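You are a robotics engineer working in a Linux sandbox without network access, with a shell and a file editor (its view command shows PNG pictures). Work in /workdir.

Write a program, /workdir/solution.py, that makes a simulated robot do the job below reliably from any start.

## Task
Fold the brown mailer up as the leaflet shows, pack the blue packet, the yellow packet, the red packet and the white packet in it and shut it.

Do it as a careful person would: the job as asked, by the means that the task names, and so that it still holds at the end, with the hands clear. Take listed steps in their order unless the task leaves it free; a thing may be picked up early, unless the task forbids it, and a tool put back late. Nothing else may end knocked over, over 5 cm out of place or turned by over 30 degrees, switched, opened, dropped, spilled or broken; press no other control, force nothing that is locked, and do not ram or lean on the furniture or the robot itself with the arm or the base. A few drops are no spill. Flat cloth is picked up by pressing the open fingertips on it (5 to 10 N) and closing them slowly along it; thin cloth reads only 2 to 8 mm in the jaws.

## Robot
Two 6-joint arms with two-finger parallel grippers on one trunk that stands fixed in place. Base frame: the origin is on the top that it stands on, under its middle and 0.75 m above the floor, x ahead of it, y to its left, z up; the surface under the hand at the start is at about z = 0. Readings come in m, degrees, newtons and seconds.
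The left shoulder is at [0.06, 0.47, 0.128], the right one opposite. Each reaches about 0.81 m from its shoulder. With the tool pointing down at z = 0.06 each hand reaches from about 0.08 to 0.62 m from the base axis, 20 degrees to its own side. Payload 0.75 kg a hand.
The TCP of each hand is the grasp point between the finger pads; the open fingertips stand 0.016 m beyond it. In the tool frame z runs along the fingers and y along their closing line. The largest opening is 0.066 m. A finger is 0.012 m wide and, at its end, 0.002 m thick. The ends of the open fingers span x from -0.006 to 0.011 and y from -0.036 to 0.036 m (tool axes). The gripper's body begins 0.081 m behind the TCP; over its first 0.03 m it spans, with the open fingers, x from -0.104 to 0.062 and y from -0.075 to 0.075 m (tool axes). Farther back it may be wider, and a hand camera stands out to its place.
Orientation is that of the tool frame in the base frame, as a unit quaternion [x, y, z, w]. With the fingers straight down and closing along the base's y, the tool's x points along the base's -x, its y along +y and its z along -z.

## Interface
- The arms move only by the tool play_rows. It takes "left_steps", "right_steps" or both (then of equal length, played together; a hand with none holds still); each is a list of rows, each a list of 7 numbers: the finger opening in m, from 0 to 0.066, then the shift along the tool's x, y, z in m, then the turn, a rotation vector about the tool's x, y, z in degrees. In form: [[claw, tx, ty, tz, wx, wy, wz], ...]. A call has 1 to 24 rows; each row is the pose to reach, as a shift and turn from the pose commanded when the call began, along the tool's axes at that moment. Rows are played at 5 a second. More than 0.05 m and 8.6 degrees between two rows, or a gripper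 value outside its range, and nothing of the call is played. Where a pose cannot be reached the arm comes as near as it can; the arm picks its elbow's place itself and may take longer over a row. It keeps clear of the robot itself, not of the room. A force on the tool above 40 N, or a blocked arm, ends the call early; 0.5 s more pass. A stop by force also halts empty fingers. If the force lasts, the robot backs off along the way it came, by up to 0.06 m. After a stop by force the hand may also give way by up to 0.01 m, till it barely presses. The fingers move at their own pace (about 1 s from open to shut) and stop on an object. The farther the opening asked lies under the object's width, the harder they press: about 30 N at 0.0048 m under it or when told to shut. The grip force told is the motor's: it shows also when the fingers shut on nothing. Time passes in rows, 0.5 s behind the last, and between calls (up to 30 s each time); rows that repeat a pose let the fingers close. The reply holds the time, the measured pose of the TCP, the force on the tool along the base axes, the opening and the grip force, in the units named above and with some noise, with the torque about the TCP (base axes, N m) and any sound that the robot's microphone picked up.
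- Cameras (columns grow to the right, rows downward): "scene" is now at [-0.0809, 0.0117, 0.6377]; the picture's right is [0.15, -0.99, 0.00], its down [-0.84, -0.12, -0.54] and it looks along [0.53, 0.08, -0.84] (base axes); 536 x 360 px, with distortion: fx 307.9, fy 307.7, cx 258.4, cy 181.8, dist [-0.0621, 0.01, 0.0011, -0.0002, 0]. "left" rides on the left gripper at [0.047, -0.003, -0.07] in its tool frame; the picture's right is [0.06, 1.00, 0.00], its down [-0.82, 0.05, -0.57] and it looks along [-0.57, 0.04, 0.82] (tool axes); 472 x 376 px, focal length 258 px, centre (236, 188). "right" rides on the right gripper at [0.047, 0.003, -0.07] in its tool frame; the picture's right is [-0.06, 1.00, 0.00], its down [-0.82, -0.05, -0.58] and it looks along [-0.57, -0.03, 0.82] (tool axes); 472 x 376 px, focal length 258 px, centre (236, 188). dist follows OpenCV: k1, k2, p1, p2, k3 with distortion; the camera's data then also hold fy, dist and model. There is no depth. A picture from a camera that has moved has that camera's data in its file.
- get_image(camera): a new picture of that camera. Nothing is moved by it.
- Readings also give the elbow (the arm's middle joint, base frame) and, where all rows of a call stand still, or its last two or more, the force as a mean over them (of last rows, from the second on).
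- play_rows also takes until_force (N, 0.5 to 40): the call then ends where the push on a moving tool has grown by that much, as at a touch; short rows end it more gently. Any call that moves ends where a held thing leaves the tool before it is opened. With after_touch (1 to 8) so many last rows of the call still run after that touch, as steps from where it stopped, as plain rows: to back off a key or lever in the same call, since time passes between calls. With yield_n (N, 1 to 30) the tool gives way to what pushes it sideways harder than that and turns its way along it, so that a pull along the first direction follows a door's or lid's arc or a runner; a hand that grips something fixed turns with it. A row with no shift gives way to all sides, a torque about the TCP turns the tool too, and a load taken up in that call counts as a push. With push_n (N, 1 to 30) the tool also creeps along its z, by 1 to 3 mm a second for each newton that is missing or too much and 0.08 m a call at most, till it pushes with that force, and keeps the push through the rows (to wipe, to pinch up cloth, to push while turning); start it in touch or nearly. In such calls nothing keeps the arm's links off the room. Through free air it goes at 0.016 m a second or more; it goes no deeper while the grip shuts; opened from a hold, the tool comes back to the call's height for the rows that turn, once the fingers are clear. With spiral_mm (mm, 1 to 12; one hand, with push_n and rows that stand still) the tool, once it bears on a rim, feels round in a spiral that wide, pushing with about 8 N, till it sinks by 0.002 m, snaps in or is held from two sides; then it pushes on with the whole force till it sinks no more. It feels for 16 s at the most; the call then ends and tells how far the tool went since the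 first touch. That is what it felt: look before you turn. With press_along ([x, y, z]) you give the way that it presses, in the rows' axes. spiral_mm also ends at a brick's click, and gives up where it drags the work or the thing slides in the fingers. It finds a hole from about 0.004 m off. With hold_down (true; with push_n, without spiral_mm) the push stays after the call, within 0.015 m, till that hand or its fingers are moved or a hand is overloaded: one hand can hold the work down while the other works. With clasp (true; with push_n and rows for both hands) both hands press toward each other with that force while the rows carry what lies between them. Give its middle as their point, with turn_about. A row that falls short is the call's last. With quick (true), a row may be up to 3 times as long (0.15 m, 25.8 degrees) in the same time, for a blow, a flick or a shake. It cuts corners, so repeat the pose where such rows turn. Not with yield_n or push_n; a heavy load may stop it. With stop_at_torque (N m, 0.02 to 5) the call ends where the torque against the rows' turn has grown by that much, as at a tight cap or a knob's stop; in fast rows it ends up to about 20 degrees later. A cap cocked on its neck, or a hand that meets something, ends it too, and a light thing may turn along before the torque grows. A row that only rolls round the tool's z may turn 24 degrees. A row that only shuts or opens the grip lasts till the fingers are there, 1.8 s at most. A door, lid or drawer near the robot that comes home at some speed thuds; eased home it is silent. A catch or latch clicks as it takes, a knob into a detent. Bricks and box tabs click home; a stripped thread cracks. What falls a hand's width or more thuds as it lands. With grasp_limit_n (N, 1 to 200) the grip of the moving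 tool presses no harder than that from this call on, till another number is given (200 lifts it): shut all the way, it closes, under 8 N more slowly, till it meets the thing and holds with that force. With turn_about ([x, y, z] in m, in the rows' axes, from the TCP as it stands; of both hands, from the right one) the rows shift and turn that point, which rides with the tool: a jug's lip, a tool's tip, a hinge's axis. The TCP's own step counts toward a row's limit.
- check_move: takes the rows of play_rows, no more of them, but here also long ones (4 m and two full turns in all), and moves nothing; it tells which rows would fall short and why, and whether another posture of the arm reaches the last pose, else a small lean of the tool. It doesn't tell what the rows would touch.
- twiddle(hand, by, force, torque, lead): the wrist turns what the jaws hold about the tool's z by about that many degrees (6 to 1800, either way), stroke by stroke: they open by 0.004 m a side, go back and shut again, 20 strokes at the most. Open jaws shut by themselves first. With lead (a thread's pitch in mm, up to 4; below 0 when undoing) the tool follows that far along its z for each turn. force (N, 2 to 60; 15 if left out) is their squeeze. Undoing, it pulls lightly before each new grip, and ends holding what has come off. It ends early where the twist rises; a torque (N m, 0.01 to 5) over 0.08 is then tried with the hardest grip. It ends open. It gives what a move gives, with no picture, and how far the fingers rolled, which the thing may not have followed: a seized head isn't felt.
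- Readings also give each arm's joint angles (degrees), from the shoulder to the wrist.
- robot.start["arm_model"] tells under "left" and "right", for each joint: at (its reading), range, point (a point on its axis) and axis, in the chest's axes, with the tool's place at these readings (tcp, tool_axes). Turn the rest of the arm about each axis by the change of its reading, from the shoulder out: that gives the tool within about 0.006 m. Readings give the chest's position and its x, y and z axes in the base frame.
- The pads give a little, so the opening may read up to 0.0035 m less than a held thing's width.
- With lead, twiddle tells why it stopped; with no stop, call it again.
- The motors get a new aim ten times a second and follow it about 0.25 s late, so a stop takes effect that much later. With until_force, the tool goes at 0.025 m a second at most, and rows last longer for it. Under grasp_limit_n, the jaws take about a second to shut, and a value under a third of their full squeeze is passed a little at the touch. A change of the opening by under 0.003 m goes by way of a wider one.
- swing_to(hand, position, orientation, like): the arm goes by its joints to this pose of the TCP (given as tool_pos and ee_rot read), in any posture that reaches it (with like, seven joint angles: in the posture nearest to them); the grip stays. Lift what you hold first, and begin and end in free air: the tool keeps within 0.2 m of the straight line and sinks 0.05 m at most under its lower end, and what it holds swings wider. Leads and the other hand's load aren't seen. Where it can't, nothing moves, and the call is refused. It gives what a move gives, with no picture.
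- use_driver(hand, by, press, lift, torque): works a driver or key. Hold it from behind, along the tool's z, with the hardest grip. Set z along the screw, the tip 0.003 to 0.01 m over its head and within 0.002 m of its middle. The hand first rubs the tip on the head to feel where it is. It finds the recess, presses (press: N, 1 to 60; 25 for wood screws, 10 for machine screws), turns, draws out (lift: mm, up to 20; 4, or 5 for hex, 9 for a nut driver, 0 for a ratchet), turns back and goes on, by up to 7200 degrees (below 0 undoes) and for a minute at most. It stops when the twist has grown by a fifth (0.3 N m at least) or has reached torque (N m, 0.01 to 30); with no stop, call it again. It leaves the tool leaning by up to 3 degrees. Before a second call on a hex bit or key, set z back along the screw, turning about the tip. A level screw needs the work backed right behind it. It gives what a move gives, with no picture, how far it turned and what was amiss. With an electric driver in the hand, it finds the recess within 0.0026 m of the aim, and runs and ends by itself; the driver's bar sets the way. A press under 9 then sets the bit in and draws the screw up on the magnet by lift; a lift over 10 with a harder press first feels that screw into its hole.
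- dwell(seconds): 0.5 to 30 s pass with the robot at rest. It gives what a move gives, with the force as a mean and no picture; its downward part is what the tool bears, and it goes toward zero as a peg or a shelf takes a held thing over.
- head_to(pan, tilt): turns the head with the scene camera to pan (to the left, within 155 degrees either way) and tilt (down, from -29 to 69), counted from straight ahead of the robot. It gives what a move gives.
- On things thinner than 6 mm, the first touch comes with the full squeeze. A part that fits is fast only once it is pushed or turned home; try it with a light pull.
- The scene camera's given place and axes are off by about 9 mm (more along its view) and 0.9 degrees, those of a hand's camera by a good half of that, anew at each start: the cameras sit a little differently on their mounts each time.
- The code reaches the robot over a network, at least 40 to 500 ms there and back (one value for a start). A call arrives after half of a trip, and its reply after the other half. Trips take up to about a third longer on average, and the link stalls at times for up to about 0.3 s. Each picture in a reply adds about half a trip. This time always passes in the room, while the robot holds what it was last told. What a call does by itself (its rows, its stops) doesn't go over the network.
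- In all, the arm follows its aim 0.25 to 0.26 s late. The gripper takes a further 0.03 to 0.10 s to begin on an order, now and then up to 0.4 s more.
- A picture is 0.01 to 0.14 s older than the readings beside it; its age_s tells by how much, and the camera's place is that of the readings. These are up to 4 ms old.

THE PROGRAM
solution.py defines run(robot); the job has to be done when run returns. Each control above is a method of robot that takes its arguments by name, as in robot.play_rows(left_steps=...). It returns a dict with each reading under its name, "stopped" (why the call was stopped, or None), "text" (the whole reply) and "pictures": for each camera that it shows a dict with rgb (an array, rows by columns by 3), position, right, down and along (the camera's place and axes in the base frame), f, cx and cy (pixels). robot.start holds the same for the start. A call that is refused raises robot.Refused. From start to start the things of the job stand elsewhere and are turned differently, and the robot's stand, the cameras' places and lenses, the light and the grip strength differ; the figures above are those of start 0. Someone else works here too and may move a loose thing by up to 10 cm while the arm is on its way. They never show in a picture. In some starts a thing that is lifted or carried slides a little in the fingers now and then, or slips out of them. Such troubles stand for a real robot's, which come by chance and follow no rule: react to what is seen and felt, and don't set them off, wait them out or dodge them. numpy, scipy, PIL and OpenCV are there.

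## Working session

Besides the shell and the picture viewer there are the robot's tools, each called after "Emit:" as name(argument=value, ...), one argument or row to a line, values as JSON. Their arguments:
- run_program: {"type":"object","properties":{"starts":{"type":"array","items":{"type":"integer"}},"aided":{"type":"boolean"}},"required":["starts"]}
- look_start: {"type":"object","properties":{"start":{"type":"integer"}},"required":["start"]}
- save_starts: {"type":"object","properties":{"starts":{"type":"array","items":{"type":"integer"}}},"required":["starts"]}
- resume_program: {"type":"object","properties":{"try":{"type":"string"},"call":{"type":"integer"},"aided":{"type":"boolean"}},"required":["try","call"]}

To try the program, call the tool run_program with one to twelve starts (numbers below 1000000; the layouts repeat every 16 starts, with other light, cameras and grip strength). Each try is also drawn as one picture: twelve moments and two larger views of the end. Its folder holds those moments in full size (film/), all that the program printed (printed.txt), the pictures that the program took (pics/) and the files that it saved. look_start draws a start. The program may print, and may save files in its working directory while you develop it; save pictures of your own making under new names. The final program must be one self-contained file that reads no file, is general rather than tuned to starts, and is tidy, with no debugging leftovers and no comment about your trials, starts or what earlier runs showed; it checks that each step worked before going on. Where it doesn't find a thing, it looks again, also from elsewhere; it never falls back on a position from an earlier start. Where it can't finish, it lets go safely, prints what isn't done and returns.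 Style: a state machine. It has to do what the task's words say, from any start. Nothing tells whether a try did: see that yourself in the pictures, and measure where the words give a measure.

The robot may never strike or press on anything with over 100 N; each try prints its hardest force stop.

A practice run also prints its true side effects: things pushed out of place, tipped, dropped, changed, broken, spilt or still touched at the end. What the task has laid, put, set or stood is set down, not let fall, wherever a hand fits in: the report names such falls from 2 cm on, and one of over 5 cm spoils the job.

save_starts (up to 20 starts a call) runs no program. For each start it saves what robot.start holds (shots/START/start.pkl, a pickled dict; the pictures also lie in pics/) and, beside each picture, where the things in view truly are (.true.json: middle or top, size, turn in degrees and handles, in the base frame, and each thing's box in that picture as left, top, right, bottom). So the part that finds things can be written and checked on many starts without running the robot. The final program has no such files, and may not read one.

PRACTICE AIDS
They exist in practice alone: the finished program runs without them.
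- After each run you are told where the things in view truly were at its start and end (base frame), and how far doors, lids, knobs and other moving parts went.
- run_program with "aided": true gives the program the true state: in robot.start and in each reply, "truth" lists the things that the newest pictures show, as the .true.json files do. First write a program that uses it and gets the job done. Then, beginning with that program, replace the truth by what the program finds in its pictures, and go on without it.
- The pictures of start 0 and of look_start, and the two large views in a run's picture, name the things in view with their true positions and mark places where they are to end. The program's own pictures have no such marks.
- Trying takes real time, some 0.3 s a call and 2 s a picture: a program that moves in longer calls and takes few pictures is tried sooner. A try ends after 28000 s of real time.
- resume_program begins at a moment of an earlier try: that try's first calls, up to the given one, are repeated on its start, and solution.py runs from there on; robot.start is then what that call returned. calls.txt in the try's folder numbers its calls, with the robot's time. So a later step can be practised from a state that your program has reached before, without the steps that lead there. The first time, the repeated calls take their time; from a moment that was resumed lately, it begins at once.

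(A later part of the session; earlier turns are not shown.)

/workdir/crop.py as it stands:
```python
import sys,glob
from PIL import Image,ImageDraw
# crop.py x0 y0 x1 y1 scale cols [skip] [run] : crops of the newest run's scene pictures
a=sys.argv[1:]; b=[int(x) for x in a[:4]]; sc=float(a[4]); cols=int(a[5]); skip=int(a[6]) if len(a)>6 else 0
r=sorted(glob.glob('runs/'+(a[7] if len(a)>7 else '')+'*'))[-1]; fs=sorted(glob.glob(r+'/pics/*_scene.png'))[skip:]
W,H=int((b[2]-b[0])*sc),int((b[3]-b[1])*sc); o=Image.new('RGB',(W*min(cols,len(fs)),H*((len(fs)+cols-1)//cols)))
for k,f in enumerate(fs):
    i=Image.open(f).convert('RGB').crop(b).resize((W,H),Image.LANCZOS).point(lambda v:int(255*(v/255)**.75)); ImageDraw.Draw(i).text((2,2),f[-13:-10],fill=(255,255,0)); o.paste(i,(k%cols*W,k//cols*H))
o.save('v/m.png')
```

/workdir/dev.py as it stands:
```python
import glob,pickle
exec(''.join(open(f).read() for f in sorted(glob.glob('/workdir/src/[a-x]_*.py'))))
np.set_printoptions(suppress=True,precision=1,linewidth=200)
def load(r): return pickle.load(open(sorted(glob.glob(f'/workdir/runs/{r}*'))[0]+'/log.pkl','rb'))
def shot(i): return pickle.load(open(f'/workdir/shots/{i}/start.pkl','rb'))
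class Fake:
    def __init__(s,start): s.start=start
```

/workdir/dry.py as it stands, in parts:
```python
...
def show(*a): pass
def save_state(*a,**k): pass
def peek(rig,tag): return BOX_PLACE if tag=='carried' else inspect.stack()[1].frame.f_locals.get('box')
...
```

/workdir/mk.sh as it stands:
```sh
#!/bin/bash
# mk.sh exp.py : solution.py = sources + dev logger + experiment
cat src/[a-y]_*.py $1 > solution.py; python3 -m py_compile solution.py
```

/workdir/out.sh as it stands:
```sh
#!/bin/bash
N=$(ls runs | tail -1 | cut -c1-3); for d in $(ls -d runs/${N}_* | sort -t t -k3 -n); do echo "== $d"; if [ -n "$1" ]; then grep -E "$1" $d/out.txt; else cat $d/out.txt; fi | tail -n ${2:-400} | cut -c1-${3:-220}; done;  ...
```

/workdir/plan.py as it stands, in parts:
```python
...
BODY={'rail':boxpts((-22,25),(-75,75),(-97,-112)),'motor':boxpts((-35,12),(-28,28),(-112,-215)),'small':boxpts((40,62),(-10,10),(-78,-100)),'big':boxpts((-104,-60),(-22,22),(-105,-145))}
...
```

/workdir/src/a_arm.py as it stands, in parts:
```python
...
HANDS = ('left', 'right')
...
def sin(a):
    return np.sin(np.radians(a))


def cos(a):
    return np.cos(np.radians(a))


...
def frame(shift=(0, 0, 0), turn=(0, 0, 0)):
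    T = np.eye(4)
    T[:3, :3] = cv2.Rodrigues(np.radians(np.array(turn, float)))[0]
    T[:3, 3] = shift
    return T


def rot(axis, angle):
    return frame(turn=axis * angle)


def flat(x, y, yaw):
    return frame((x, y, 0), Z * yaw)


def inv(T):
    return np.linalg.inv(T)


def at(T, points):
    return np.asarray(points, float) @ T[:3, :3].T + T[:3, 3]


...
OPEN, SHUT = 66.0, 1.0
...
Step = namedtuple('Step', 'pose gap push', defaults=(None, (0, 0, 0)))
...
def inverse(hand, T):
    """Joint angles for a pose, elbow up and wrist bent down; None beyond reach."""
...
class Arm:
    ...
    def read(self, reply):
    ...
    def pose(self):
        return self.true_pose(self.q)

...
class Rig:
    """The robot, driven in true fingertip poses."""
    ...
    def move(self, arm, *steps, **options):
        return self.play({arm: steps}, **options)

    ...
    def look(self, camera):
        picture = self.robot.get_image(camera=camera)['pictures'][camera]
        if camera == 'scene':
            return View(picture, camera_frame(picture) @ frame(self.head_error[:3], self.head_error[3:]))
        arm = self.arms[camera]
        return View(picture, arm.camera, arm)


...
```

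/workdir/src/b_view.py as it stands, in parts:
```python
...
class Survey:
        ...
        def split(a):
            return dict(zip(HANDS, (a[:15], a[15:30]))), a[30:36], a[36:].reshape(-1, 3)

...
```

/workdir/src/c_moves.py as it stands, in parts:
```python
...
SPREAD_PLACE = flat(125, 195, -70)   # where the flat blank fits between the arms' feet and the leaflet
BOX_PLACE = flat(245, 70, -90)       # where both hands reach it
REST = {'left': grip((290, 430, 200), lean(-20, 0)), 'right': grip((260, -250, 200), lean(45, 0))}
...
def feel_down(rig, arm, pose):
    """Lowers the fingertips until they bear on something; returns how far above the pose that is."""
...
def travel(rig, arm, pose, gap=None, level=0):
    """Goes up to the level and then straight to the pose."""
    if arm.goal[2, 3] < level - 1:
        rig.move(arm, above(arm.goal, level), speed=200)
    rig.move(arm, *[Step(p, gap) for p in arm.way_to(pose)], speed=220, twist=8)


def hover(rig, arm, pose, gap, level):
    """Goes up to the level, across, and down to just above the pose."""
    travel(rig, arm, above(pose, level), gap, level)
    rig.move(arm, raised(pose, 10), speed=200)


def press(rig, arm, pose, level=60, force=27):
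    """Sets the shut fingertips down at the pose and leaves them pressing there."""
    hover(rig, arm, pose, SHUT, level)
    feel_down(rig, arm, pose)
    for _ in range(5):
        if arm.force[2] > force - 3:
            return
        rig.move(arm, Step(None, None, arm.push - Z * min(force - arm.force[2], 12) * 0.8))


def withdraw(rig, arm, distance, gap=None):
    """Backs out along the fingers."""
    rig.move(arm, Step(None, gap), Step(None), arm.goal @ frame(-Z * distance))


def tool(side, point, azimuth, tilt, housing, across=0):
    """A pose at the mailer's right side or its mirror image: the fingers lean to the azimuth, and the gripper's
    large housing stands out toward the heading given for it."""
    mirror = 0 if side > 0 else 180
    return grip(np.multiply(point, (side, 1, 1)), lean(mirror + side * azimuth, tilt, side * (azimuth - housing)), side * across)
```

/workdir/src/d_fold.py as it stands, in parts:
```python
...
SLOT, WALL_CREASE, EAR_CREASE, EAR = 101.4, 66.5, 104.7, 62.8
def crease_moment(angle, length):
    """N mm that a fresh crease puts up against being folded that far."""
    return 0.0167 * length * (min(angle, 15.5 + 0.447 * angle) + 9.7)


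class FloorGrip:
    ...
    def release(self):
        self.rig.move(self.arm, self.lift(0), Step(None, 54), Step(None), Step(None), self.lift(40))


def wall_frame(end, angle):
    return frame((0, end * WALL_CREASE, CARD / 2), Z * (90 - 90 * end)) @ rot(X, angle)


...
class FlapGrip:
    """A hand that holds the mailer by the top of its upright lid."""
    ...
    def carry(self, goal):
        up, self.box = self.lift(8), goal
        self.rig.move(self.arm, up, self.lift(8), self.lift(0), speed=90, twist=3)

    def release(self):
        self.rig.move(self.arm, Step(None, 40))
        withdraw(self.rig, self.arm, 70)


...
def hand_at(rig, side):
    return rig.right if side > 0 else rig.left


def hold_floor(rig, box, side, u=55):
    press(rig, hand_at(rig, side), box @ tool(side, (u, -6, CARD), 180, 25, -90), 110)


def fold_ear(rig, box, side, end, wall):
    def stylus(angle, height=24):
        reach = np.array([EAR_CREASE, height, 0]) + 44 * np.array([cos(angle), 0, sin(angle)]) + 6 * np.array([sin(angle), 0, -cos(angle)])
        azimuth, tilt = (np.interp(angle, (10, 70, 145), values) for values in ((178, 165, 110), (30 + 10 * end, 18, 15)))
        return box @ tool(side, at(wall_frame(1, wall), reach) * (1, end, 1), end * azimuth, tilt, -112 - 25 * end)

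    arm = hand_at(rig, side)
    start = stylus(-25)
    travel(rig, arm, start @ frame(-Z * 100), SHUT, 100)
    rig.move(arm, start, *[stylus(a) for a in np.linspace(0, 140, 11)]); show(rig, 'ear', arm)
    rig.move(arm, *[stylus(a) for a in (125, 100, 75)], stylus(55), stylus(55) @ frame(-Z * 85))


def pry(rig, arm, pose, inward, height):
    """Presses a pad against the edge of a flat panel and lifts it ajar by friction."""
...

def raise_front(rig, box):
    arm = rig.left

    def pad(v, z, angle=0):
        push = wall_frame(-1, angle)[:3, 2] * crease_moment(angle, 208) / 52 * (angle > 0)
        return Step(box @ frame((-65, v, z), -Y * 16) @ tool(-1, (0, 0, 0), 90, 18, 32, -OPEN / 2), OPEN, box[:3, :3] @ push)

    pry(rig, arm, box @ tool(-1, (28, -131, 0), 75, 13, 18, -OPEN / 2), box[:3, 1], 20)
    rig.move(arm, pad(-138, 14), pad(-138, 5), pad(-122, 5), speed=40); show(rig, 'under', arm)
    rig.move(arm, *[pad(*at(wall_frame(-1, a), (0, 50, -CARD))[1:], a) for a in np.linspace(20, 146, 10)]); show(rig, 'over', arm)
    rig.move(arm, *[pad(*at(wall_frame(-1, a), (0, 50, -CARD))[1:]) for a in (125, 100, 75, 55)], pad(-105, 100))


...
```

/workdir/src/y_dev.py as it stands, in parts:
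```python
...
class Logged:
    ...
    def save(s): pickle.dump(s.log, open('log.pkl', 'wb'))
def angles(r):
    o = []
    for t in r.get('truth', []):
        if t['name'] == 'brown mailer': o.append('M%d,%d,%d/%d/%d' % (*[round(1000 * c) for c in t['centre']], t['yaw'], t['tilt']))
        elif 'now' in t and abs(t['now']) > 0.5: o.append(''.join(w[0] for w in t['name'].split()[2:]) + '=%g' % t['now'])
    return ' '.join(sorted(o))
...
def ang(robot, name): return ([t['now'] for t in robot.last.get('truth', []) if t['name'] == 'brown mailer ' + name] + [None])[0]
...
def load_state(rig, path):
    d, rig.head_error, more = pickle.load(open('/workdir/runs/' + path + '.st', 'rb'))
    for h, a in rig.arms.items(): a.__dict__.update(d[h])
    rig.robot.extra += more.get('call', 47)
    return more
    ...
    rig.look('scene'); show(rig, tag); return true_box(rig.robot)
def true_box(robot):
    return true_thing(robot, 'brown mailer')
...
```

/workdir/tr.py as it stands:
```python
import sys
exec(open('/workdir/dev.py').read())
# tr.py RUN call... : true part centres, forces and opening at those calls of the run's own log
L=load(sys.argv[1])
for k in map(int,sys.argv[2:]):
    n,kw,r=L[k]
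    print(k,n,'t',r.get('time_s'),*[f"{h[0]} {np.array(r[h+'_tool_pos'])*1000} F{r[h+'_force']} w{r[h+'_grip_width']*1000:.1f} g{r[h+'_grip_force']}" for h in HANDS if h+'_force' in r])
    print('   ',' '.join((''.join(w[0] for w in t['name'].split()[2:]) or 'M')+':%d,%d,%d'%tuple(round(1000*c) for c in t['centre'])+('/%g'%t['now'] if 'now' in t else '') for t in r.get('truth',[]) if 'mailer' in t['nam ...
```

Emit:
resume_program(
  try="030_start0",
  call=47,
  aided=true,
)

```text
start 0: the program ran to its end; ended at 191 s after 59 calls; force stops 1, the hardest at 40 N; side effects: sample box right back ear is still touched; picture: runs/035_start0/film.png
truly, at the start (base frame, m): brown mailer middle [0.141, 0.218, 0.002], turned -96.0 degrees; blue packet middle [0.536, 0.188, 0.008], turned -158.0 degrees; brown mailer inside top [0.145, 0.217, 0.003], turned -96.0 degrees; yellow packet middle [0.277, -0.032, 0.008], turned -87.0 degrees; red packet middle [0.482, 0.345, 0.008], turned 49.0 degrees; white packet middle [0.112, -0.126, 0.008], turned -33.0 degrees; leaflet middle [0.494, -0.56, 0.133], turned -90.0 degrees; large grey hook middle [0.301, -0.376, 0.005], turned -10.0 degrees; brown mailer left back ear middle [0.251, 0.342, 0.002], turned to 0.0 degrees (shut 90.0, open 0.0); brown mailer left lid wing middle [0.348, 0.319, 0.002], turned to 0.0 degrees (shut 90.0, open 0.0); brown mailer left wall top middle [0.158, 0.392, 0.002], turned to 0.0 degrees (shut 90.0, open 0.0); brown mailer left outer wall middle [0.155, 0.357, 0.002], turned to 0.0 degrees (shut 90.0, open 0.0); brown mailer left inner wall middle [0.162, 0.426, 0.002], turned to 0.0 degrees (shut 90.0, open 0.0); white neck cover middle [0.275, -0.26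, 0.007], turned -78.0 degrees; brown mailer back wall middle [0.239, 0.208, 0.002], turned to -0.0 degrees (shut 90.0, open 0.0); brown mailer lid middle [0.335, 0.199, 0.002], turned to -0.0 degrees (shut 90.0, open 0.0)
truly, at the end (base frame, m): brown mailer middle [0.249, 0.07, 0.002], turned -88.0 degrees; brown mailer inside top [0.253, 0.07, 0.003], turned -88.0 degrees; yellow packet middle [0.385, -0.276, 0.008], turned -88.0 degrees; red packet middle [0.482, 0.345, 0.008], turned 49.0 degrees; white packet middle [0.196, -0.307, 0.016], turned 180.0 degrees; brown mailer right back ear middle [0.311, -0.061, 0.033], turned to 25.0 degrees (shut 90.0, open 0.0); brown mailer left outer wall middle [0.245, 0.21, 0.002], turned to 0.6 degrees (shut 90.0, open 0.0); brown mailer right outer wall middle [0.253, -0.07, 0.002], turned to 0.0 degrees (shut 90.0, open 0.0); brown mailer right wall top middle [0.254, -0.105, 0.002], turned to 0.2 degrees (shut 90.0, open 0.0); brown mailer right lid wing middle [0.338, -0.049, 0.13], turned to 1.4 degrees (shut 90.0, open 0.0); brown mailer right inner wall middle [0.255, -0.14, 0.002], turned to -0.0 degrees (shut 90.0, open 0.0); brown mailer back wall middle [0.32, 0.071, 0.033], turned to 81.5 degrees (shut 90.0, open 0.0); brown mailer front wall middle [0.151, 0.067, 0.002], turned to 0.3 degrees (shut 90.0, open 0.0); brown mailer left front ear middle [0.149, 0.202, 0.002], turned to 0.7 degrees (shut 90.0, open 0.0); brown mailer left inner wall middle [0.244, 0.279, 0.003], turned to 0.1 degrees (shut 90.0, open 0.0); brown mailer left lid wing middle [0.332, 0.192, 0.13], turned to 0.1 degrees (shut 90.0, open 0.0)
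truly, parts that move: brown mailer left back ear turns from 90 (shut) to 0 (open) degrees: 0 at the start, -1.3 to 130.9 on the way, 65.2 at the end; brown mailer left lid wing turns from 90 (shut) to 0 (open) degrees: 0 at the start, 0 to 0.7 on the way, 0.1 at the end; brown mailer left wall top turns from 90 (shut) to 0 (open) degrees: 0 at the start, 0 to 0.2 on the way, 0.2 at the end; brown mailer left outer wall turns from 90 (shut) to 0 (open) degrees: 0 at the start, 0 to 0.6 on the way, 0.6 at the end; brown mailer left inner wall turns from 90 (shut) to 0 (open) degrees: 0 at the start, 0 to 0.2 on the way, 0.1 at the end; brown mailer back wall turns from 90 (shut) to 0 (open) degrees: -0 at the start, -0 to 81.6 on the way, 81.5 at the end; brown mailer lid turns from 90 (shut) to 0 (open) degrees: -0 at the start, -0.1 to -0 on the way, -0.1 at the end; brown mailer tuck flap turns from 90 (shut) to 0 (open) degrees: -0.7 at the start, -0.7 to -0.7 on the way, -0.7 at the end
```

```bash
cd /workdir && ./out.sh;  python3 crop.py 200 50 480 290 1.1 3 2
```

```text
== runs/035_start0
4 down M248,68,2/-90/0 lbe=-1.3 lfe=0.8 llw=0.7
11 hold r e[-1.7  1.3  1.7] F[ 1.1  1.6 28.5] w0.0 M248,68,2/-90/0 bw=71 fw=1 lbe=-1.3 lfe=0.8 rfe=1.1
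15 mat -0.0 l e[-0.3 -0.3  1. ] F[ 0.1 -2.2  9.4] w65.9 M248,68,2/-90/0 bw=71 fw=1 lbe=-1.3 lfe=0.8 rfe=1.1
16 pushed l e[ 1.   0.2 -0.3] F[-10.8  11.2   3.5] w65.9 M248,68,2/-90/0 bw=71 fw=0.9 lbe=-1.3 lfe=0.8 rfe=1.1
17 pried l e[16.9  3.3  1.9] F[-0.8  0.2 -7.6] w65.9 M248,68,2/-90/0 bw=71 lbe=-1.3 lfe=0.8 rfe=1.1
19 under l e[-1.1  0.9 -0.9] F[-1.2  4.8  2.1] w65.9 M248,68,2/-90/0 bw=71 lbe=-1.3 lfe=0.8 rfe=1.1
20 over l e[ 5.6  3.8 -2.8] F[-3.3  4.4  1.4] w65.9 M248,68,2/-90/0 bw=70.9 lbe=-1.3 lfe=0.8 llw=0.7
22 walls M248,68,2/-90/0 bw=70.9 lbe=-1.3 lfe=0.8 rfe=1.1
STATE walls call 73
33 ear l e[-0.6  2.5 -1.3] F[-5.3  8.8  0.2] w0.0 M248,66,2/-90/0 bw=70.6 lbe=-1.3 lfe=0.7 rfe=1
35 ear M248,66,2/-90/0 bw=70.6 lfe=0.7 rfe=1
37 ear l e[ 0.3  0.7 -0.8] F[-3.8  8.8  0.9] w0.0 M248,66,2/-90/0 bw=74.5 lbe=130.9 rfe=1
39 ear M248,66,2/-90/0 bw=67 lbe=65.3 rfe=1
51 ear r e[-1.3  0.3 -0. ] F[ -5.9 -12.9  -0.6] w0.0 M248,66,2/-90/0 bw=66.9 lbe=65.3 lfe=0.7 rfe=1
53 ear M248,66,2/-90/0 bw=66.9 lbe=65.3 lfe=0.7 rfe=1
STOP 55 stopped in row 9 (left hand): the force on the tool passed its limit at 40 N (the readings are from after the stop); the commanded pose is now the measured one
EXC Trouble('stopped in row 9 (left hand): the force on the tool passed its limit at 40 N (the readings are from after the stop); the commanded pose is now the measured one') [('main', 864), ('fold_ear', 730), ('move', 2
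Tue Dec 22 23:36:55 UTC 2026
```

```bash
cd /workdir && python3 tr.py 035 45 46 47 48 49 50 52 54 55 | grep play; python3 - <<'E'
exec(open('/workdir/dev.py').read())
print(load('035')[55][2]['text'][:900])
E
```

```text
45 play_rows t 175.5 l [233.  137.2  14.2] F[-0.4, 3.6, 10.3] w0.0 g23.6 r [ 243.3 -126.9  141.9] F[5.0, 7.9, -0.4] w0.0 g22.4
46 play_rows t 176.5 l [232.8 137.3  13.9] F[0.5, 1.6, 20.6] w0.0 g23.3 r [ 243.2 -127.   141.9] F[5.9, 7.3, -1.5] w0.0 g22.4
47 play_rows t 177.3 l [232.8 137.3  13.9] F[-0.8, 2.4, 22.6] w0.0 g24.1 r [ 243.1 -126.8  142.2] F[4.3, 6.6, -0.8] w0.0 g22.4
48 play_rows t 178.1 l [232.8 137.3  13.9] F[-1.4, 1.5, 22.4] w0.0 g23.6 r [ 243.1 -126.9  142.2] F[4.6, 6.6, -0.7] w0.0 g22.3
49 play_rows t 178.8 l [232.8 137.3  13.9] F[-3.5, 4.0, 24.1] w0.0 g23.7 r [ 243.1 -127.   142.2] F[4.5, 7.9, -1.3] w0.0 g22.6
50 play_rows t 180.0 l [232.8 137.4  13.9] F[-1.6, 3.7, 24.1] w0.0 g23.5 r [ 144.  -104.6  131.2] F[3.5, 9.9, 0.5] w0.0 g21.9
52 play_rows t 185.8 l [232.9 137.4  13.9] F[-2.3, 3.4, 27.1] w0.0 g23.4 r [203.  -86.6 135.7] F[0.3, 1.5, -6.1] w0.0 g21.8
54 play_rows t 188.3 l [232.9 137.4  13.9] F[-1.5, 3.5, 27.6] w0.0 g23.3 r [ 346.5 -140.6  110.4] F[0.8, 0.6, 4.9] w0.0 g22.4
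55 play_rows t 190.7 l [233.8 135.4  16.3] F[0.1, -2.0, 1.5] w0.0 g0.0 r [321.6 -82.3  58.5] F[4.0, 2.1, 3.7] w0.0 g21.9
time_s: 190.7
left_tool_pos: [0.2338, 0.1354, 0.0163]
left_ee_rot: [0.978, -0.032, 0.0, 0.205]
left_force: [0.1, -2.0, 1.5]
left_wrist_torque: [-0.03, -0.02, 0.09]
left_grip_width: 0.0
left_grip_force: 0.0
left_joint angles: [55.2, 8.4, 0.0, 127.9, 30.9, 27.8, -154.0]
left_elbow: [0.118, 0.3859, 0.416]
right_tool_pos: [0.3216, -0.0823, 0.0585]
right_ee_rot: [0.858, -0.411, -0.078, -0.299]
right_force: [4.0, 2.1, 3.7]
right_wrist_torque: [-0.11, 0.13, 0.16]
right_grip_width: 0.0
right_grip_force: 21.9
right_joint angles: [48.7, 13.4, 0.0, 115.0, 42.8, 25.8, -115.0]
right_elbow: [0.1441, -0.374, 0.4061]
right joints allow a turn about the tool's z of: [290.0, -60.0]
chest position: [-0.0002, -0.0001, 0.1281]
chest axes: [[1.0, 0.0, 0.0], [0.0, 1.0, 0.0], [0.0, 0.0, 1.0]]
head pan, tilt: [25.0, 60.0]
stops so far: 1, the hardest at 40 N
stopped in row 9 (left hand): the force on the tool pa
```

```bash
cd /workdir && cat > end.sh <<'E'
#!/bin/bash
# the two large end views of the newest run -> v/m.png
R=${1:-$(ls -d runs/* | tail -1)}; python3 -c "
from PIL import Image
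import glob
fs=sorted(glob.glob('$R/film/*'))
i=Image.open('$R/film.png').convert('RGB'); i.crop((0,600,1280,1000)).resize((960,300)).point(lambda v:int(255*(v/255)**.7)).save('v/m.png'); print(fs[-3:])"
E
chmod +x end.sh; ./end.sh
```

```text
['runs/035_start0/film/09_167s.png', 'runs/035_start0/film/10_186s.png', 'runs/035_start0/film/11_191s.png']
```

View /workdir/v/m.png

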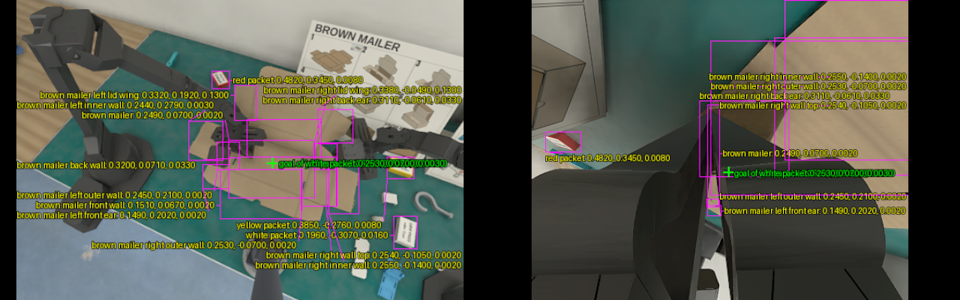

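```bash
cd /workdir && cat > src/b_model.py <<'E'


# ---------------------------------------------------------------- the mailer
# Its frame: origin under the middle of the floor, x to the right wall, y to the lid.
# side is 1 for its right and -1 for its left; end is 1 for its back and -1 for its front.

CARD = 3.0
Panel = namedtuple('Panel', 'parent pivot axis outline')


def mailer_panels():
    def both(half):
        return half + [(-x, y) for x, y in half[::-1]]

    panels = {
        'floor': Panel(None, None, None, both([(108, -66.5), (108, 66.5)])),
        'front': Panel('floor', -66.5 * Y, -X, both([(4, -119), (9, -123), (11, -129.3), (104, -129.3), (104, -66.5)])),
        'back': Panel('floor', 66.5 * Y, X, both([(104, 66.5), (104, 129.4)])),
        'lid': Panel('back', 129.4 * Y, X, both([(96.8, 129.4), (96.8, 259)])),
        'flap': Panel('lid', 259 * Y, X, both([(93, 259), (93, 298), (87.7, 310.7), (75, 316)]))}
    ear = [(104.7, 69.5), (167.5, 73), (167.5, 114), (143, 126), (104.7, 128)]
    for side in (1, -1):
        for name, parent, outline in (
                ('front ear', 'front', [(x, -y) for x, y in ear]), ('back ear', 'back', ear),
                ('outer', 'floor', [(108, -67.5), (171, -67.5), (171, 67.5), (108, 67.5)]),
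                ('top', ('outer', side), [(171, -64.2), (177.7, -64), (177.7, 64), (171, 64.2)]),
                ('inner', ('top', side), [(177.7, -64), (239, -61.3), (239, 61.3), (177.7, 64)]),
                ('wing', 'lid', [(96.8, 134), (114, 140), (132, 156), (152, 188), (152, 235), (96.8, 252.5)])):
            panels[name, side] = Panel(parent, side * outline[0][0] * X, -side * Y, [(side * x, y) for x, y in outline])
    return panels


PANELS = mailer_panels()


def panel_frames(box, angles):
    """For each panel, the frame that takes its points in the flat blank to where they are."""
    frames = {'floor': box}
    for name, panel in list(PANELS.items())[1:]:
        pivot = panel.pivot + Z * CARD / 2
        frames[name] = frames[panel.parent] @ frame(pivot, panel.axis * angles.get(name, 0)) @ frame(-pivot)
    return frames
E
git mv 2>/dev/null; mv src/b_view.py src/bb_view.py; sed -i '/^CARD = 3.0$/d' src/bb_view.py; sed -i 's/\[a-y\]_\*/[a-y]*/' mk.sh; sed -i 's/\[a-x\]_\*/[a-x]*/' dev.py; export LC_ALL=C; sed -i '2i export LC_ALL=C' mk.sh
cat >> plan.py <<'E'
def dense(gap):
    f=[(x,s*(gap/2+t*w),-z) for z in np.arange(0,91,4.) for a,b,w in [[np.interp(z,[0,16,30,45,60,75,90],v) for v in ([-4,-8,-11,-15,-18,-17,-15],[11,14,17,21,24,22,20],[2,6,10,15,20,25,25])]] for x in np.linspace(a,b,6) for s in(-1,1) for t in (0,.5,1)]
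    return dict(BODY,finger=np.array(f))
def near(T,gap,box,angles,lim=12):
    F=panel_frames(box,angles); out={}
    for part,P in dense(gap).items():
        for n,p in PANELS.items():
            l=at(inv(F[n])@T,P); l=l[np.abs(l[:,2]-1.5)<lim+2]
            if not len(l): continue
            o=np.float32(p.outline); d=np.array([max(0,-cv2.pointPolygonTest(o,(float(x),float(y)),True)) for x,y in l[:,:2]])
            d=np.hypot(d,np.maximum(np.abs(l[:,2]-1.5)-1.5,0)).min()
            if d<lim: out[part+':'+(n if isinstance(n,str) else n[0]+' RL'[n[1]])]=round(d)
    return out
def both(**k): return {(n.replace('_',' '),s):v for n,v in k.items() for s in (1,-1)}
E
python3 - <<'E'
s=open('src/d_fold.py').read()
s=s.replace("((178, 165, 110), (30 + 10 * end, 18, 15))","((200, 165, 110), (28 + 6 * end, 18, 15))").replace("stylus(-25)","stylus(-32)").replace("np.linspace(0, 140, 11)","np.linspace(0, 146, 11)")
a=s.index("def raise_front"); b=s.index("    rig.move(arm, pad(-138, 14)")
s=s[:a]+'''def raise_front(rig, box):
    arm = rig.right

    def pad(v, z, angle=0):
        push = wall_frame(-1, angle)[:3, 2] * crease_moment(angle, 208) / 52 * (angle > 0)
        return Step(box @ frame((62, v, z), Y * 14) @ tool(1, (0, 0, 0), 90, 13, 180, OPEN / 2), OPEN, box[:3, :3] @ push)

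    pry(rig, arm, box @ tool(1, (26, -129.3, 0), 90, 10, 180, OPEN / 2), box[:3, 1], 20)
'''+s[b:]
open('src/d_fold.py','w').write(s)
s=open('src/c_moves.py').read()
s=s.replace("flat(245, 70, -90)","flat(260, 70, -90)").replace("force=27","force=24")
open('src/c_moves.py','w').write(s)
exec(open('plan.py').read())
print(at(tool(1,(26,-129.3,0),90,10,180,33),[(3,33,0),(3,-33,0)]))
for w in (64,71,76):
  for end in (1,-1):
    a=-32; reach=np.array([EAR_CREASE,24,0])+44*np.array([cos(a),0,sin(a)])+6*np.array([sin(a),0,-cos(a)])
    T=tool(1,at(wall_frame(1,71),reach)*(1,end,1),end*200,28+6*end,-112-25*end); print(w,end,T[:3,3],near(T,1,np.eye(4),{'back':w,'front':w},20))
E
cat > ex/e12.py <<'E'
def main(robot):
    rig = Rig(robot); L, R = rig.left, rig.right; st = load_state(rig, '030_start0/carried')
    g = FlapGrip.__new__(FlapGrip); g.rig, g.arm, g.box, g.hold = rig, L, flat(245, 70, -90), st['hold']; g.carry(BOX_PLACE); box = g.box
    g.release(); travel(rig, L, box @ tool(-1, (150, -80, 200), 180, 10, -90)); box = peek(rig, 'down')
    press(rig, L, box @ tool(-1, (42, 15, CARD), 180, 25, -50), 110); show(rig, 'hold', L)
    raise_front(rig, box)
    box = peek(rig, 'walls'); save_state(rig, 'walls', box=box)
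    if (ang(robot, 'front wall') or 90) < 50: return
    for side in (1, -1):
        hold_floor(rig, box, -side)
        for end in (-1, 1): fold_ear(rig, box, side, end, 71); peek(rig, 'ear')
        a = hand_at(rig, -side); withdraw(rig, a, 110); rig.move(a, box @ tool(-side, (200, 0, 120), 180, 20, -90))
    box = peek(rig, 'ears'); save_state(rig, 'ears', box=box)
E
./mk.sh ex/e12.py; python3 dry.py ex/e12.py
```

```text
[[  26.  -129.3    0. ]
 [  26.   -64.3   11.5]]
64 1 [137.1  99.3  16.5] {'rail:wingR': 6, 'motor:wingR': 10, 'finger:back earR': 0, 'finger:wingR': 11}
64 -1 [ 138.9 -104.1   14.5] {'finger:front earR': 0}
71 1 [137.1  99.3  16.5] {'rail:wingR': 16, 'motor:wingR': 9, 'big:wingR': 13, 'finger:back earR': 4}
71 -1 [ 138.9 -104.1   14.5] {'finger:front earR': 4}
76 1 [137.1  99.3  16.5] {'motor:wingR': 17, 'big:wingR': 1, 'finger:back earR': 8}
76 -1 [ 138.9 -104.1   14.5] {'finger:front earR': 8}
[('travel', 614), ('hover', 619), ('press', 625), ('main', 5)] {'left limit': array([ -52.,    1.,  113.,  -18.,   49., -179.])}
[('hover', 620), ('press', 625), ('main', 5)] {'left limit': array([ -52.,    7.,  119.,  -23.,   38., -172.])}
[('raise_front', 795), ('main', 6)] {'right pole': 56}
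[('travel', 613), ('hover', 619), ('press', 625), ('hold_floor', 759), ('main', 10)] {'left limit': array([ -52.,    1.,  113.,  -18.,   49., -179.])}
[('travel', 614), ('hover', 619), ('press', 625), ('hold_floor', 759), ('main', 10)] {'left limit': array([ -52.,    1.,  113.,  -18.,   49., -172.]), 'hands': 10}
[('travel', 614), ('fold_ear', 770), ('main', 11)] {'right pole': 60}
[('fold_ear', 771), ('main', 11)] {'right leaflet': -12, 'hands': 17}
[('fold_ear', 771), ('main', 11)] {'hands': 17}
```

```bash
cd /workdir && sed -i 's/flat(260, 70, -90)/flat(254, 70, -90)/' src/c_moves.py && python3 - <<'E'
exec(open('plan.py').read())
res=[]
for az in (180,188,196):
 for tilt in (30,38):
  for h in (-105,-120,-135):
    T=[tool(s,at(wall_frame(1,70),(EAR_CREASE+52,22,-29)),az,tilt,h) for s in (1,-1)]
    c=min([20]+[v for w in (65,75) for v in near(T[0],1,np.eye(4),{'back':w},20).values()])
    P=at(BOX_PLACE@T[0],np.vstack(list(BODY.values())))
    print(az,tilt,h,'clear',c,'leaf %d'%(393+.45*P[:,2]-P[:,0]).min(),inverse('right',BOX_PLACE@T[0])[3:].round(),inverse('left',BOX_PLACE@T[1])[3:].round())
E
```

```text
180 30 -105 clear 0 leaf 12 [  38.   36. -149.] [-45.  40. 174.]
180 30 -120 clear 1 leaf 12 [  38.   36. -134.] [-45.  40. 159.]
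180 30 -135 clear 0 leaf 17 [  38.   37. -119.] [-44.  40. 143.]
180 38 -105 clear 2 leaf 9 [  57.   34. -169.] [ -59.   42. -170.]
180 38 -120 clear 3 leaf 9 [  56.   34. -154.] [-59.  42. 175.]
180 38 -135 clear 3 leaf 12 [  56.   34. -139.] [-59.  42. 160.]
188 30 -105 clear 0 leaf 5 [  38.   42. -149.] [-42.  45. 171.]
188 30 -120 clear 0 leaf 6 [  38.   42. -134.] [-42.  45. 156.]
188 30 -135 clear 1 leaf 10 [  38.   42. -119.] [-42.  45. 141.]
188 38 -105 clear 3 leaf 1 [  54.   41. -166.] [ -54.   48. -175.]
188 38 -120 clear 2 leaf 1 [  54.   41. -150.] [-54.  48. 170.]
188 38 -135 clear 5 leaf 5 [  54.   41. -135.] [-54.  48. 155.]
196 30 -105 clear 0 leaf 0 [  38.   48. -148.] [-40.  50. 169.]
196 30 -120 clear 0 leaf 0 [  38.   48. -133.] [-40.  50. 153.]
196 30 -135 clear 3 leaf 2 [  38.   48. -118.] [-40.  50. 138.]
196 38 -105 clear 0 leaf -6 [  51.   48. -162.] [-50.  54. 180.]
196 38 -120 clear 7 leaf -6 [  51.   48. -146.] [-50.  54. 165.]
196 38 -135 clear 6 leaf -3 [  51.   48. -131.] [-50.  54. 149.]
```

```bash
cd /workdir && python3 - <<'E'
s=open('src/d_fold.py').read()
a=s.index("        reach = np.array([EAR_CREASE, height, 0])"); b=s.index("        return box @ tool(side, at(wall_frame(1, wall)")
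s=s[:a]+'''        radius, azimuth, tilt = (np.interp(angle, (-10, 70, 145), values) for values in ((56, 45, 44), (188, 165, 110), (30 + 8 * end, 20, 15)))
        reach = (EAR_CREASE, 23, 0) + at(rot(Y, -angle), (radius, 0, -6))
'''+s[b:]
s=s.replace("stylus(angle, height=24)","stylus(angle)").replace("stylus(-32)","stylus(-26)").replace("-112 - 25 * end","-112 - 23 * end")
open('src/d_fold.py','w').write(s)
E
sed -i 's/180, 25, -50)/180, 25, -70)/' ex/e12.py; ./mk.sh ex/e12.py; python3 dry.py ex/e12.py
```

```text
[('hover', 620), ('press', 625), ('main', 5)] {'left limit': array([-52.,  11., 122., -27.,  32., 172.])}
[('feel_down', 600), ('press', 626), ('main', 5)] {'left limit': array([-52.,  12., 123., -29.,  30., 174.])}
[('raise_front', 795), ('main', 6)] {'right pole': 50}
[('travel', 613), ('hover', 619), ('press', 625), ('hold_floor', 759), ('main', 10)] {'left limit': array([-52.,   7., 120., -24.,  36., 168.])}
[('fold_ear', 771), ('main', 11)] {'right leaflet': 5, 'hands': 20}
[('fold_ear', 771), ('main', 11)] {'hands': 20}
```

Emit:
resume_program(
  try="030_start0",
  call=47,
  aided=true,
)

```text
start 0: the program ran to its end; ended at 135 s after 26 calls; force stops 0; side effects: sample box is still touched; picture: runs/036_start0/film.png
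truly, at the start (base frame, m): brown mailer middle [0.141, 0.218, 0.002], turned -96.0 degrees; blue packet middle [0.536, 0.188, 0.008], turned -158.0 degrees; brown mailer inside top [0.145, 0.217, 0.003], turned -96.0 degrees; yellow packet middle [0.277, -0.032, 0.008], turned -87.0 degrees; red packet middle [0.482, 0.345, 0.008], turned 49.0 degrees; white packet middle [0.112, -0.126, 0.008], turned -33.0 degrees; leaflet middle [0.494, -0.56, 0.133], turned -90.0 degrees; large grey hook middle [0.301, -0.376, 0.005], turned -10.0 degrees; brown mailer left back ear middle [0.251, 0.342, 0.002], turned to 0.0 degrees (shut 90.0, open 0.0); brown mailer left lid wing middle [0.348, 0.319, 0.002], turned to 0.0 degrees (shut 90.0, open 0.0); brown mailer left wall top middle [0.158, 0.392, 0.002], turned to 0.0 degrees (shut 90.0, open 0.0); brown mailer left outer wall middle [0.155, 0.357, 0.002], turned to 0.0 degrees (shut 90.0, open 0.0); brown mailer left inner wall middle [0.162, 0.426, 0.002], turned to 0.0 degrees (shut 90.0, open 0.0); white neck cover middle [0.275, -0.26, 0.007], turned -78.0 degrees; brown mailer back wall middle [0.239, 0.208, 0.002], turned to -0.0 degrees (shut 90.0, open 0.0); brown mailer lid middle [0.335, 0.199, 0.002], turned to -0.0 degrees (shut 90.0, open 0.0)
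truly, at the end (base frame, m): brown mailer middle [0.253, 0.067, 0.002], turned -89.0 degrees; brown mailer inside top [0.257, 0.067, 0.003], turned -89.0 degrees; yellow packet middle [0.385, -0.276, 0.008], turned -88.0 degrees; red packet middle [0.482, 0.345, 0.008], turned 49.0 degrees; white packet middle [0.196, -0.307, 0.016], turned 180.0 degrees; brown mailer left outer wall middle [0.251, 0.207, 0.002], turned to 0.3 degrees (shut 90.0, open 0.0); brown mailer back wall middle [0.33, 0.068, 0.031], turned to 70.6 degrees (shut 90.0, open 0.0); brown mailer left back ear middle [0.328, 0.203, 0.03], turned to -1.3 degrees (shut 90.0, open 0.0); brown mailer left wall top middle [0.251, 0.242, 0.002], turned to 0.2 degrees (shut 90.0, open 0.0); brown mailer front wall middle [0.155, 0.066, 0.002], turned to 0.2 degrees (shut 90.0, open 0.0); brown mailer left front ear middle [0.154, 0.201, 0.002], turned to 0.8 degrees (shut 90.0, open 0.0); brown mailer right front ear middle [0.158, -0.069, 0.002], turned to 1.1 degrees (shut 90.0, open 0.0); brown mailer lid middle [0.362, 0.069, 0.122], turned to 0.3 degrees (shut 90.0, open 0.0); brown mailer left inner wall middle [0.25, 0.276, 0.002], turned to 0.1 degrees (shut 90.0, open 0.0); brown mailer left lid wing middle [0.36, 0.189, 0.124], turned to 0.7 degrees (shut 90.0, open 0.0); brown mailer right outer wall middle [0.255, -0.073, 0.002], turned to 0.3 degrees (shut 90.0, open 0.0)
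truly, parts that move: brown mailer left back ear turns from 90 (shut) to 0 (open) degrees: 0 at the start, -1.3 to 0 on the way, -1.3 at the end; brown mailer left lid wing turns from 90 (shut) to 0 (open) degrees: 0 at the start, 0 to 0.7 on the way, 0.7 at the end; brown mailer left wall top turns from 90 (shut) to 0 (open) degrees: 0 at the start, 0 to 0.2 on the way, 0.2 at the end; brown mailer left outer wall turns from 90 (shut) to 0 (open) degrees: 0 at the start, 0 to 0.3 on the way, 0.3 at the end; brown mailer left inner wall turns from 90 (shut) to 0 (open) degrees: 0 at the start, 0 to 0.1 on the way, 0.1 at the end; brown mailer back wall turns from 90 (shut) to 0 (open) degrees: -0 at the start, -0 to 74 on the way, 70.6 at the end; brown mailer lid turns from 90 (shut) to 0 (open) degrees: -0 at the start, -0 to 0.3 on the way, 0.3 at the end; brown mailer tuck flap turns from 90 (shut) to 0 (open) degrees: -0.7 at the start, -0.7 to 0.7 on the way, 0.7 at the end
```

```bash
cd /workdir && ./out.sh;  python3 crop.py 200 50 480 290 1.1 3 2
```

```text
== runs/036_start0
5 down M252,67,2/-89/0 lbe=-1.3 lfe=0.8 llw=0.7
11 hold l e[1.2 1.3 0.6] F[-1.1  4.  21.9] w0.0 M252,67,2/-89/0 bw=71.1 fw=1 lbe=-1.3 lfe=0.8 llw=0.7
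15 mat 1.7 r e[-2.9  0.7  2.7] F[-0.6  5.5 12.5] w65.9 M252,67,2/-89/0 bw=71.1 fw=1 lbe=-1.3 lfe=0.8 llw=0.7 rfe=1.1
16 pushed r e[ 2.1 -1.9  2.1] F[-10.3 -10.    0.9] w65.9 M253,67,2/-89/0 bw=70.7 fw=1 lbe=-1.3 lfe=0.8 llw=0.7 rfe=1.1
17 pried r e[30.7 -6.   1.6] F[ 0.7  1.7 -6.9] w65.9 M253,67,2/-89/0 bw=70.7 lbe=-1.3 lfe=0.8 llw=0.7 rfe=1.1
19 under r e[-6.7  2.1 -1.5] F[ -2.9 -11.9   2.7] w65.9 M253,67,2/-89/0 bw=70.7 lbe=-1.3 lfe=0.8 rfe=1.1
20 over r e[12.  -8.7 -7.2] F[-4.5 -9.9  1.2] w65.9 M253,67,2/-89/0 bw=70.6 lbe=-1.3 lfe=0.8 rfe=1.1
22 walls M253,67,2/-89/0 bw=70.6 lfe=0.8 llw=0.7 rfe=1.1
STATE walls call 73
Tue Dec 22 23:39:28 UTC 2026
```

```bash
cd /workdir && cat > ex/e13.py <<'E'
def pry2(rig, arm, pose, inward, height, sink, force, tag):
    def pad(advance, rise, push=0):
        return Step(frame(inward * advance + Z * rise) @ pose, OPEN, inward * push)
    hover(rig, arm, pad(-7, 0).pose, OPEN, 60)
    mat = feel_down(rig, arm, pad(-7, 0).pose)
    rig.move(arm, pad(-7, mat - sink), pad(0, mat - sink, force), pad(0, mat - sink, force), speed=20)
    e = arm.tip - pose[:3, 3]; F = arm.force
    rig.move(arm, pad(0, height / 2, force), pad(height / 8, height, force * .7), speed=35)
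    print(tag, sink, force, 'mat %.1f adv %.1f z %.1f' % (mat, e @ inward, e[2] - mat), F, 'then %.1f' % ((arm.tip - pose[:3, 3]) @ inward), ' '.join(w for w in angles(rig.robot.last).split() if w[0] == 'M' or (float(w.split('=')[1]) > 3 and w[:2] != 'bw')))
    rig.move(arm, pad(-8, height), speed=40)
    rig.move(arm, pad(-8, 45), pad(12, 45), pad(12, mat + 2), pad(12, 30), speed=100)
def main(robot):
    rig = Rig(robot); L, R = rig.left, rig.right; box = load_state(rig, '036_start0/walls')['box']
    for tilt, sink, force in ((10, 2, 9), (10, 3.5, 11), (20, 2, 9), (5, 2, 9)):
        box = true_box(robot); pry2(rig, R, box @ tool(1, (26, -129.3, 0), 90, tilt, 180, OPEN / 2), box[:3, 1], 20, sink, force, 'front%d' % tilt)
    for tilt, sink, force in ((10, 1, 7), (20, 1, 7), (10, 2.5, 9)):
        box = true_box(robot); pry2(rig, R, box @ tool(1, (239, 0, 0), 180, tilt, -90, OPEN / 2), -box[:3, 0], 30, sink, force, 'side%d' % tilt)
E
./mk.sh ex/e13.py; sed -i 's/^def true_box(robot):/def true_box(robot):\n    if len(robot.log) < 2: robot.get_image(camera="scene")/' src/y_dev.py; ./mk.sh ex/e13.py
```

```text
(no output)
```

Emit:
resume_program(
  try="036_start0",
  call=73,
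  aided=true,
)

```text
start 0: the program ran to its end; ended at 212 s after 67 calls; force stops 0; side effects: sample box is still touched; picture: runs/037_start0/film.png
truly, at the start (base frame, m): brown mailer middle [0.141, 0.218, 0.002], turned -96.0 degrees; blue packet middle [0.536, 0.188, 0.008], turned -158.0 degrees; brown mailer inside top [0.145, 0.217, 0.003], turned -96.0 degrees; yellow packet middle [0.277, -0.032, 0.008], turned -87.0 degrees; red packet middle [0.482, 0.345, 0.008], turned 49.0 degrees; white packet middle [0.112, -0.126, 0.008], turned -33.0 degrees; leaflet middle [0.494, -0.56, 0.133], turned -90.0 degrees; large grey hook middle [0.301, -0.376, 0.005], turned -10.0 degrees; brown mailer left back ear middle [0.251, 0.342, 0.002], turned to 0.0 degrees (shut 90.0, open 0.0); brown mailer left lid wing middle [0.348, 0.319, 0.002], turned to 0.0 degrees (shut 90.0, open 0.0); brown mailer left wall top middle [0.158, 0.392, 0.002], turned to 0.0 degrees (shut 90.0, open 0.0); brown mailer left outer wall middle [0.155, 0.357, 0.002], turned to 0.0 degrees (shut 90.0, open 0.0); brown mailer left inner wall middle [0.162, 0.426, 0.002], turned to 0.0 degrees (shut 90.0, open 0.0); white neck cover middle [0.275, -0.26, 0.007], turned -78.0 degrees; brown mailer back wall middle [0.239, 0.208, 0.002], turned to -0.0 degrees (shut 90.0, open 0.0); brown mailer lid middle [0.335, 0.199, 0.002], turned to -0.0 degrees (shut 90.0, open 0.0)
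truly, at the end (base frame, m): brown mailer middle [0.254, 0.067, 0.002], turned -89.0 degrees; brown mailer inside top [0.258, 0.067, 0.003], turned -89.0 degrees; yellow packet middle [0.385, -0.276, 0.008], turned -88.0 degrees; red packet middle [0.482, 0.345, 0.008], turned 49.0 degrees; white packet middle [0.196, -0.307, 0.016], turned 180.0 degrees; brown mailer right wall top middle [0.257, -0.108, 0.002], turned to -0.6 degrees (shut 90.0, open 0.0); brown mailer right inner wall middle [0.258, -0.142, 0.002], turned to -0.6 degrees (shut 90.0, open 0.0); brown mailer right outer wall middle [0.257, -0.073, 0.002], turned to 0.6 degrees (shut 90.0, open 0.0); brown mailer left outer wall middle [0.252, 0.207, 0.002], turned to 0.5 degrees (shut 90.0, open 0.0); brown mailer back wall middle [0.331, 0.068, 0.031], turned to 70.0 degrees (shut 90.0, open 0.0); brown mailer right back ear middle [0.333, -0.066, 0.03], turned to -0.4 degrees (shut 90.0, open 0.0); brown mailer right front ear middle [0.16, -0.07, 0.002], turned to 0.9 degrees (shut 90.0, open 0.0); brown mailer left wall top middle [0.251, 0.242, 0.002], turned to 0.1 degrees (shut 90.0, open 0.0); brown mailer front wall middle [0.156, 0.065, 0.002], turned to 0.0 degrees (shut 90.0, open 0.0); wide steel spring middle [0.2, -0.235, 0.01], turned -70.0 degrees; brown mailer left front ear middle [0.155, 0.2, 0.002], turned to 0.7 degrees (shut 90.0, open 0.0)
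truly, parts that move: brown mailer left back ear turns from 90 (shut) to 0 (open) degrees: 0 at the start, -1.3 to 0 on the way, -1.2 at the end; brown mailer left lid wing turns from 90 (shut) to 0 (open) degrees: 0 at the start, 0 to 0.7 on the way, 0.6 at the end; brown mailer left wall top turns from 90 (shut) to 0 (open) degrees: 0 at the start, 0 to 0.2 on the way, 0.1 at the end; brown mailer left outer wall turns from 90 (shut) to 0 (open) degrees: 0 at the start, 0 to 0.5 on the way, 0.5 at the end; brown mailer left inner wall turns from 90 (shut) to 0 (open) degrees: 0 at the start, 0 to 0.1 on the way, 0.1 at the end; brown mailer back wall turns from 90 (shut) to 0 (open) degrees: -0 at the start, -0 to 74 on the way, 70 at the end; brown mailer lid turns from 90 (shut) to 0 (open) degrees: -0 at the start, -0 to 0.3 on the way, 0.3 at the end; brown mailer tuck flap turns from 90 (shut) to 0 (open) degrees: -0.7 at the start, -0.7 to 0.7 on the way, 0.7 at the end
```

```bash
cd /workdir && ./out.sh
```

```text
== runs/037_start0
front10 2 9 mat 1.6 adv 1.1 z 0.3 [-11.6 -13.4   6.4] then 35.0 M253,67,2/-89/0
front10 3.5 11 mat 1.9 adv 1.1 z -0.1 [-14.  -19.5   5.5] then 42.1 M253,67,2/-89/0
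front20 2 9 mat 2.0 adv 1.5 z 0.1 [-10.1 -17.2   5.8] then 33.0 M254,67,2/-89/0
front5 2 9 mat 1.5 adv 1.1 z -0.0 [-10.6  -5.1   5.7] then 35.5 M254,67,2/-89/0
side10 1 7 mat 0.4 adv -5.9 z -0.2 [ -9.1 -25.4  11.4] then -0.1 M254,67,2/-89/0 riw=13 rwt=13.1
side20 1 7 mat 1.1 adv -5.5 z -0.3 [-10.1 -26.3  15.4] then 10.1 M254,67,2/-89/0
side10 2.5 9 mat 0.4 adv -5.7 z 0.0 [ -9.9 -26.9  16. ] then 0.3 M254,67,2/-89/0 riw=13.5 rwt=13.2
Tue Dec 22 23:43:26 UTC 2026
```

```bash
cd /workdir && python3 - <<'E'
exec(open('/workdir/dev.py').read())
import os
for d in sorted(glob.glob('runs/0[01]*')):
    if not os.path.exists(d+'/log.pkl'): continue
    try: L=pickle.load(open(d+'/log.pkl','rb'))
    except Exception as e: continue
    seen={}
    for k,(n,kw,r) in enumerate(L):
        for t in r.get('truth',[]):
            if t.get('now',0)>8 and t['name'] not in seen and 'left_tool_pos' in r and 'left_tool_pos' in L[k-1][2]:
                p=L[k-1][2]; h=min(HANDS,key=lambda h:np.linalg.norm(np.array(p[h+'_tool_pos'])-t['centre']))
                seen[t['name']]=(k,t['now'],h[0],p[h+'_force'],len(kw.get(h+'_steps',[])))
    if seen: print(d[5:],[(n[13:],v) for n,v in list(seen.items())[:1]])
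E
```

```text
010_start32 [('left lid wing', (14, 10.7, 'l', [0.3, 4.8, -8.8], 1))]
010_start48 [('left lid wing', (14, 9.8, 'l', [1.7, 9.1, -7.5], 1))]
012_start16 [('left lid wing', (19, 12.1, 'l', [-8.0, 14.5, 0.8], 2))]
013_start0 [('left lid wing', (7, 9.0, 'l', [-9.1, 13.4, 13.9], 2))]
013_start16 [('left lid wing', (7, 9.4, 'l', [-5.5, 17.1, 7.8], 2))]
014_start16 [('left lid wing', (0, 86.7, 'l', [-7.9, 5.7, 1.0], 0))]
```

```bash
cd /workdir && cat > ex/e13.py <<'E'
def main(robot):
    rig = Rig(robot); L, R = rig.left, rig.right; box = load_state(rig, '036_start0/walls')['box']; arm = R
    for u, force, gap in ((26, 6, -5), (60, 4, -5)):
        box = true_box(robot); pose = box @ tool(1, (u, -129.3, 0), 90, 10, 180, OPEN / 2); inward = box[:3, 1]
        def pad(advance, rise, push=0):
            return Step(frame(inward * advance + Z * rise) @ pose, OPEN, inward * push)
        hover(rig, arm, pad(gap, 0).pose, OPEN, 60)
        mat = feel_down(rig, arm, pad(gap, 0).pose)
        rig.move(arm, pad(gap, mat - 2), pad(0, mat - 2, force), pad(0, mat - 2, force), speed=20)
        for z in (-1, 0, 1, 2, 3, 4, 6, 9, 14):
            rig.move(arm, pad(0, mat + z, force)); e = arm.tip - pose[:3, 3]
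            print('%d: adv %.1f z %.1f fw %s |' % (z, e @ inward, e[2] - mat, ang(robot, 'front wall')), end=' ')
            if z == 0 and u == 26: rig.look('right')
            if e @ inward > 8: break
        print(); rig.move(arm, pad(-8, 20), speed=40)
E
./mk.sh ex/e13.py
```

```text
(no output)
```

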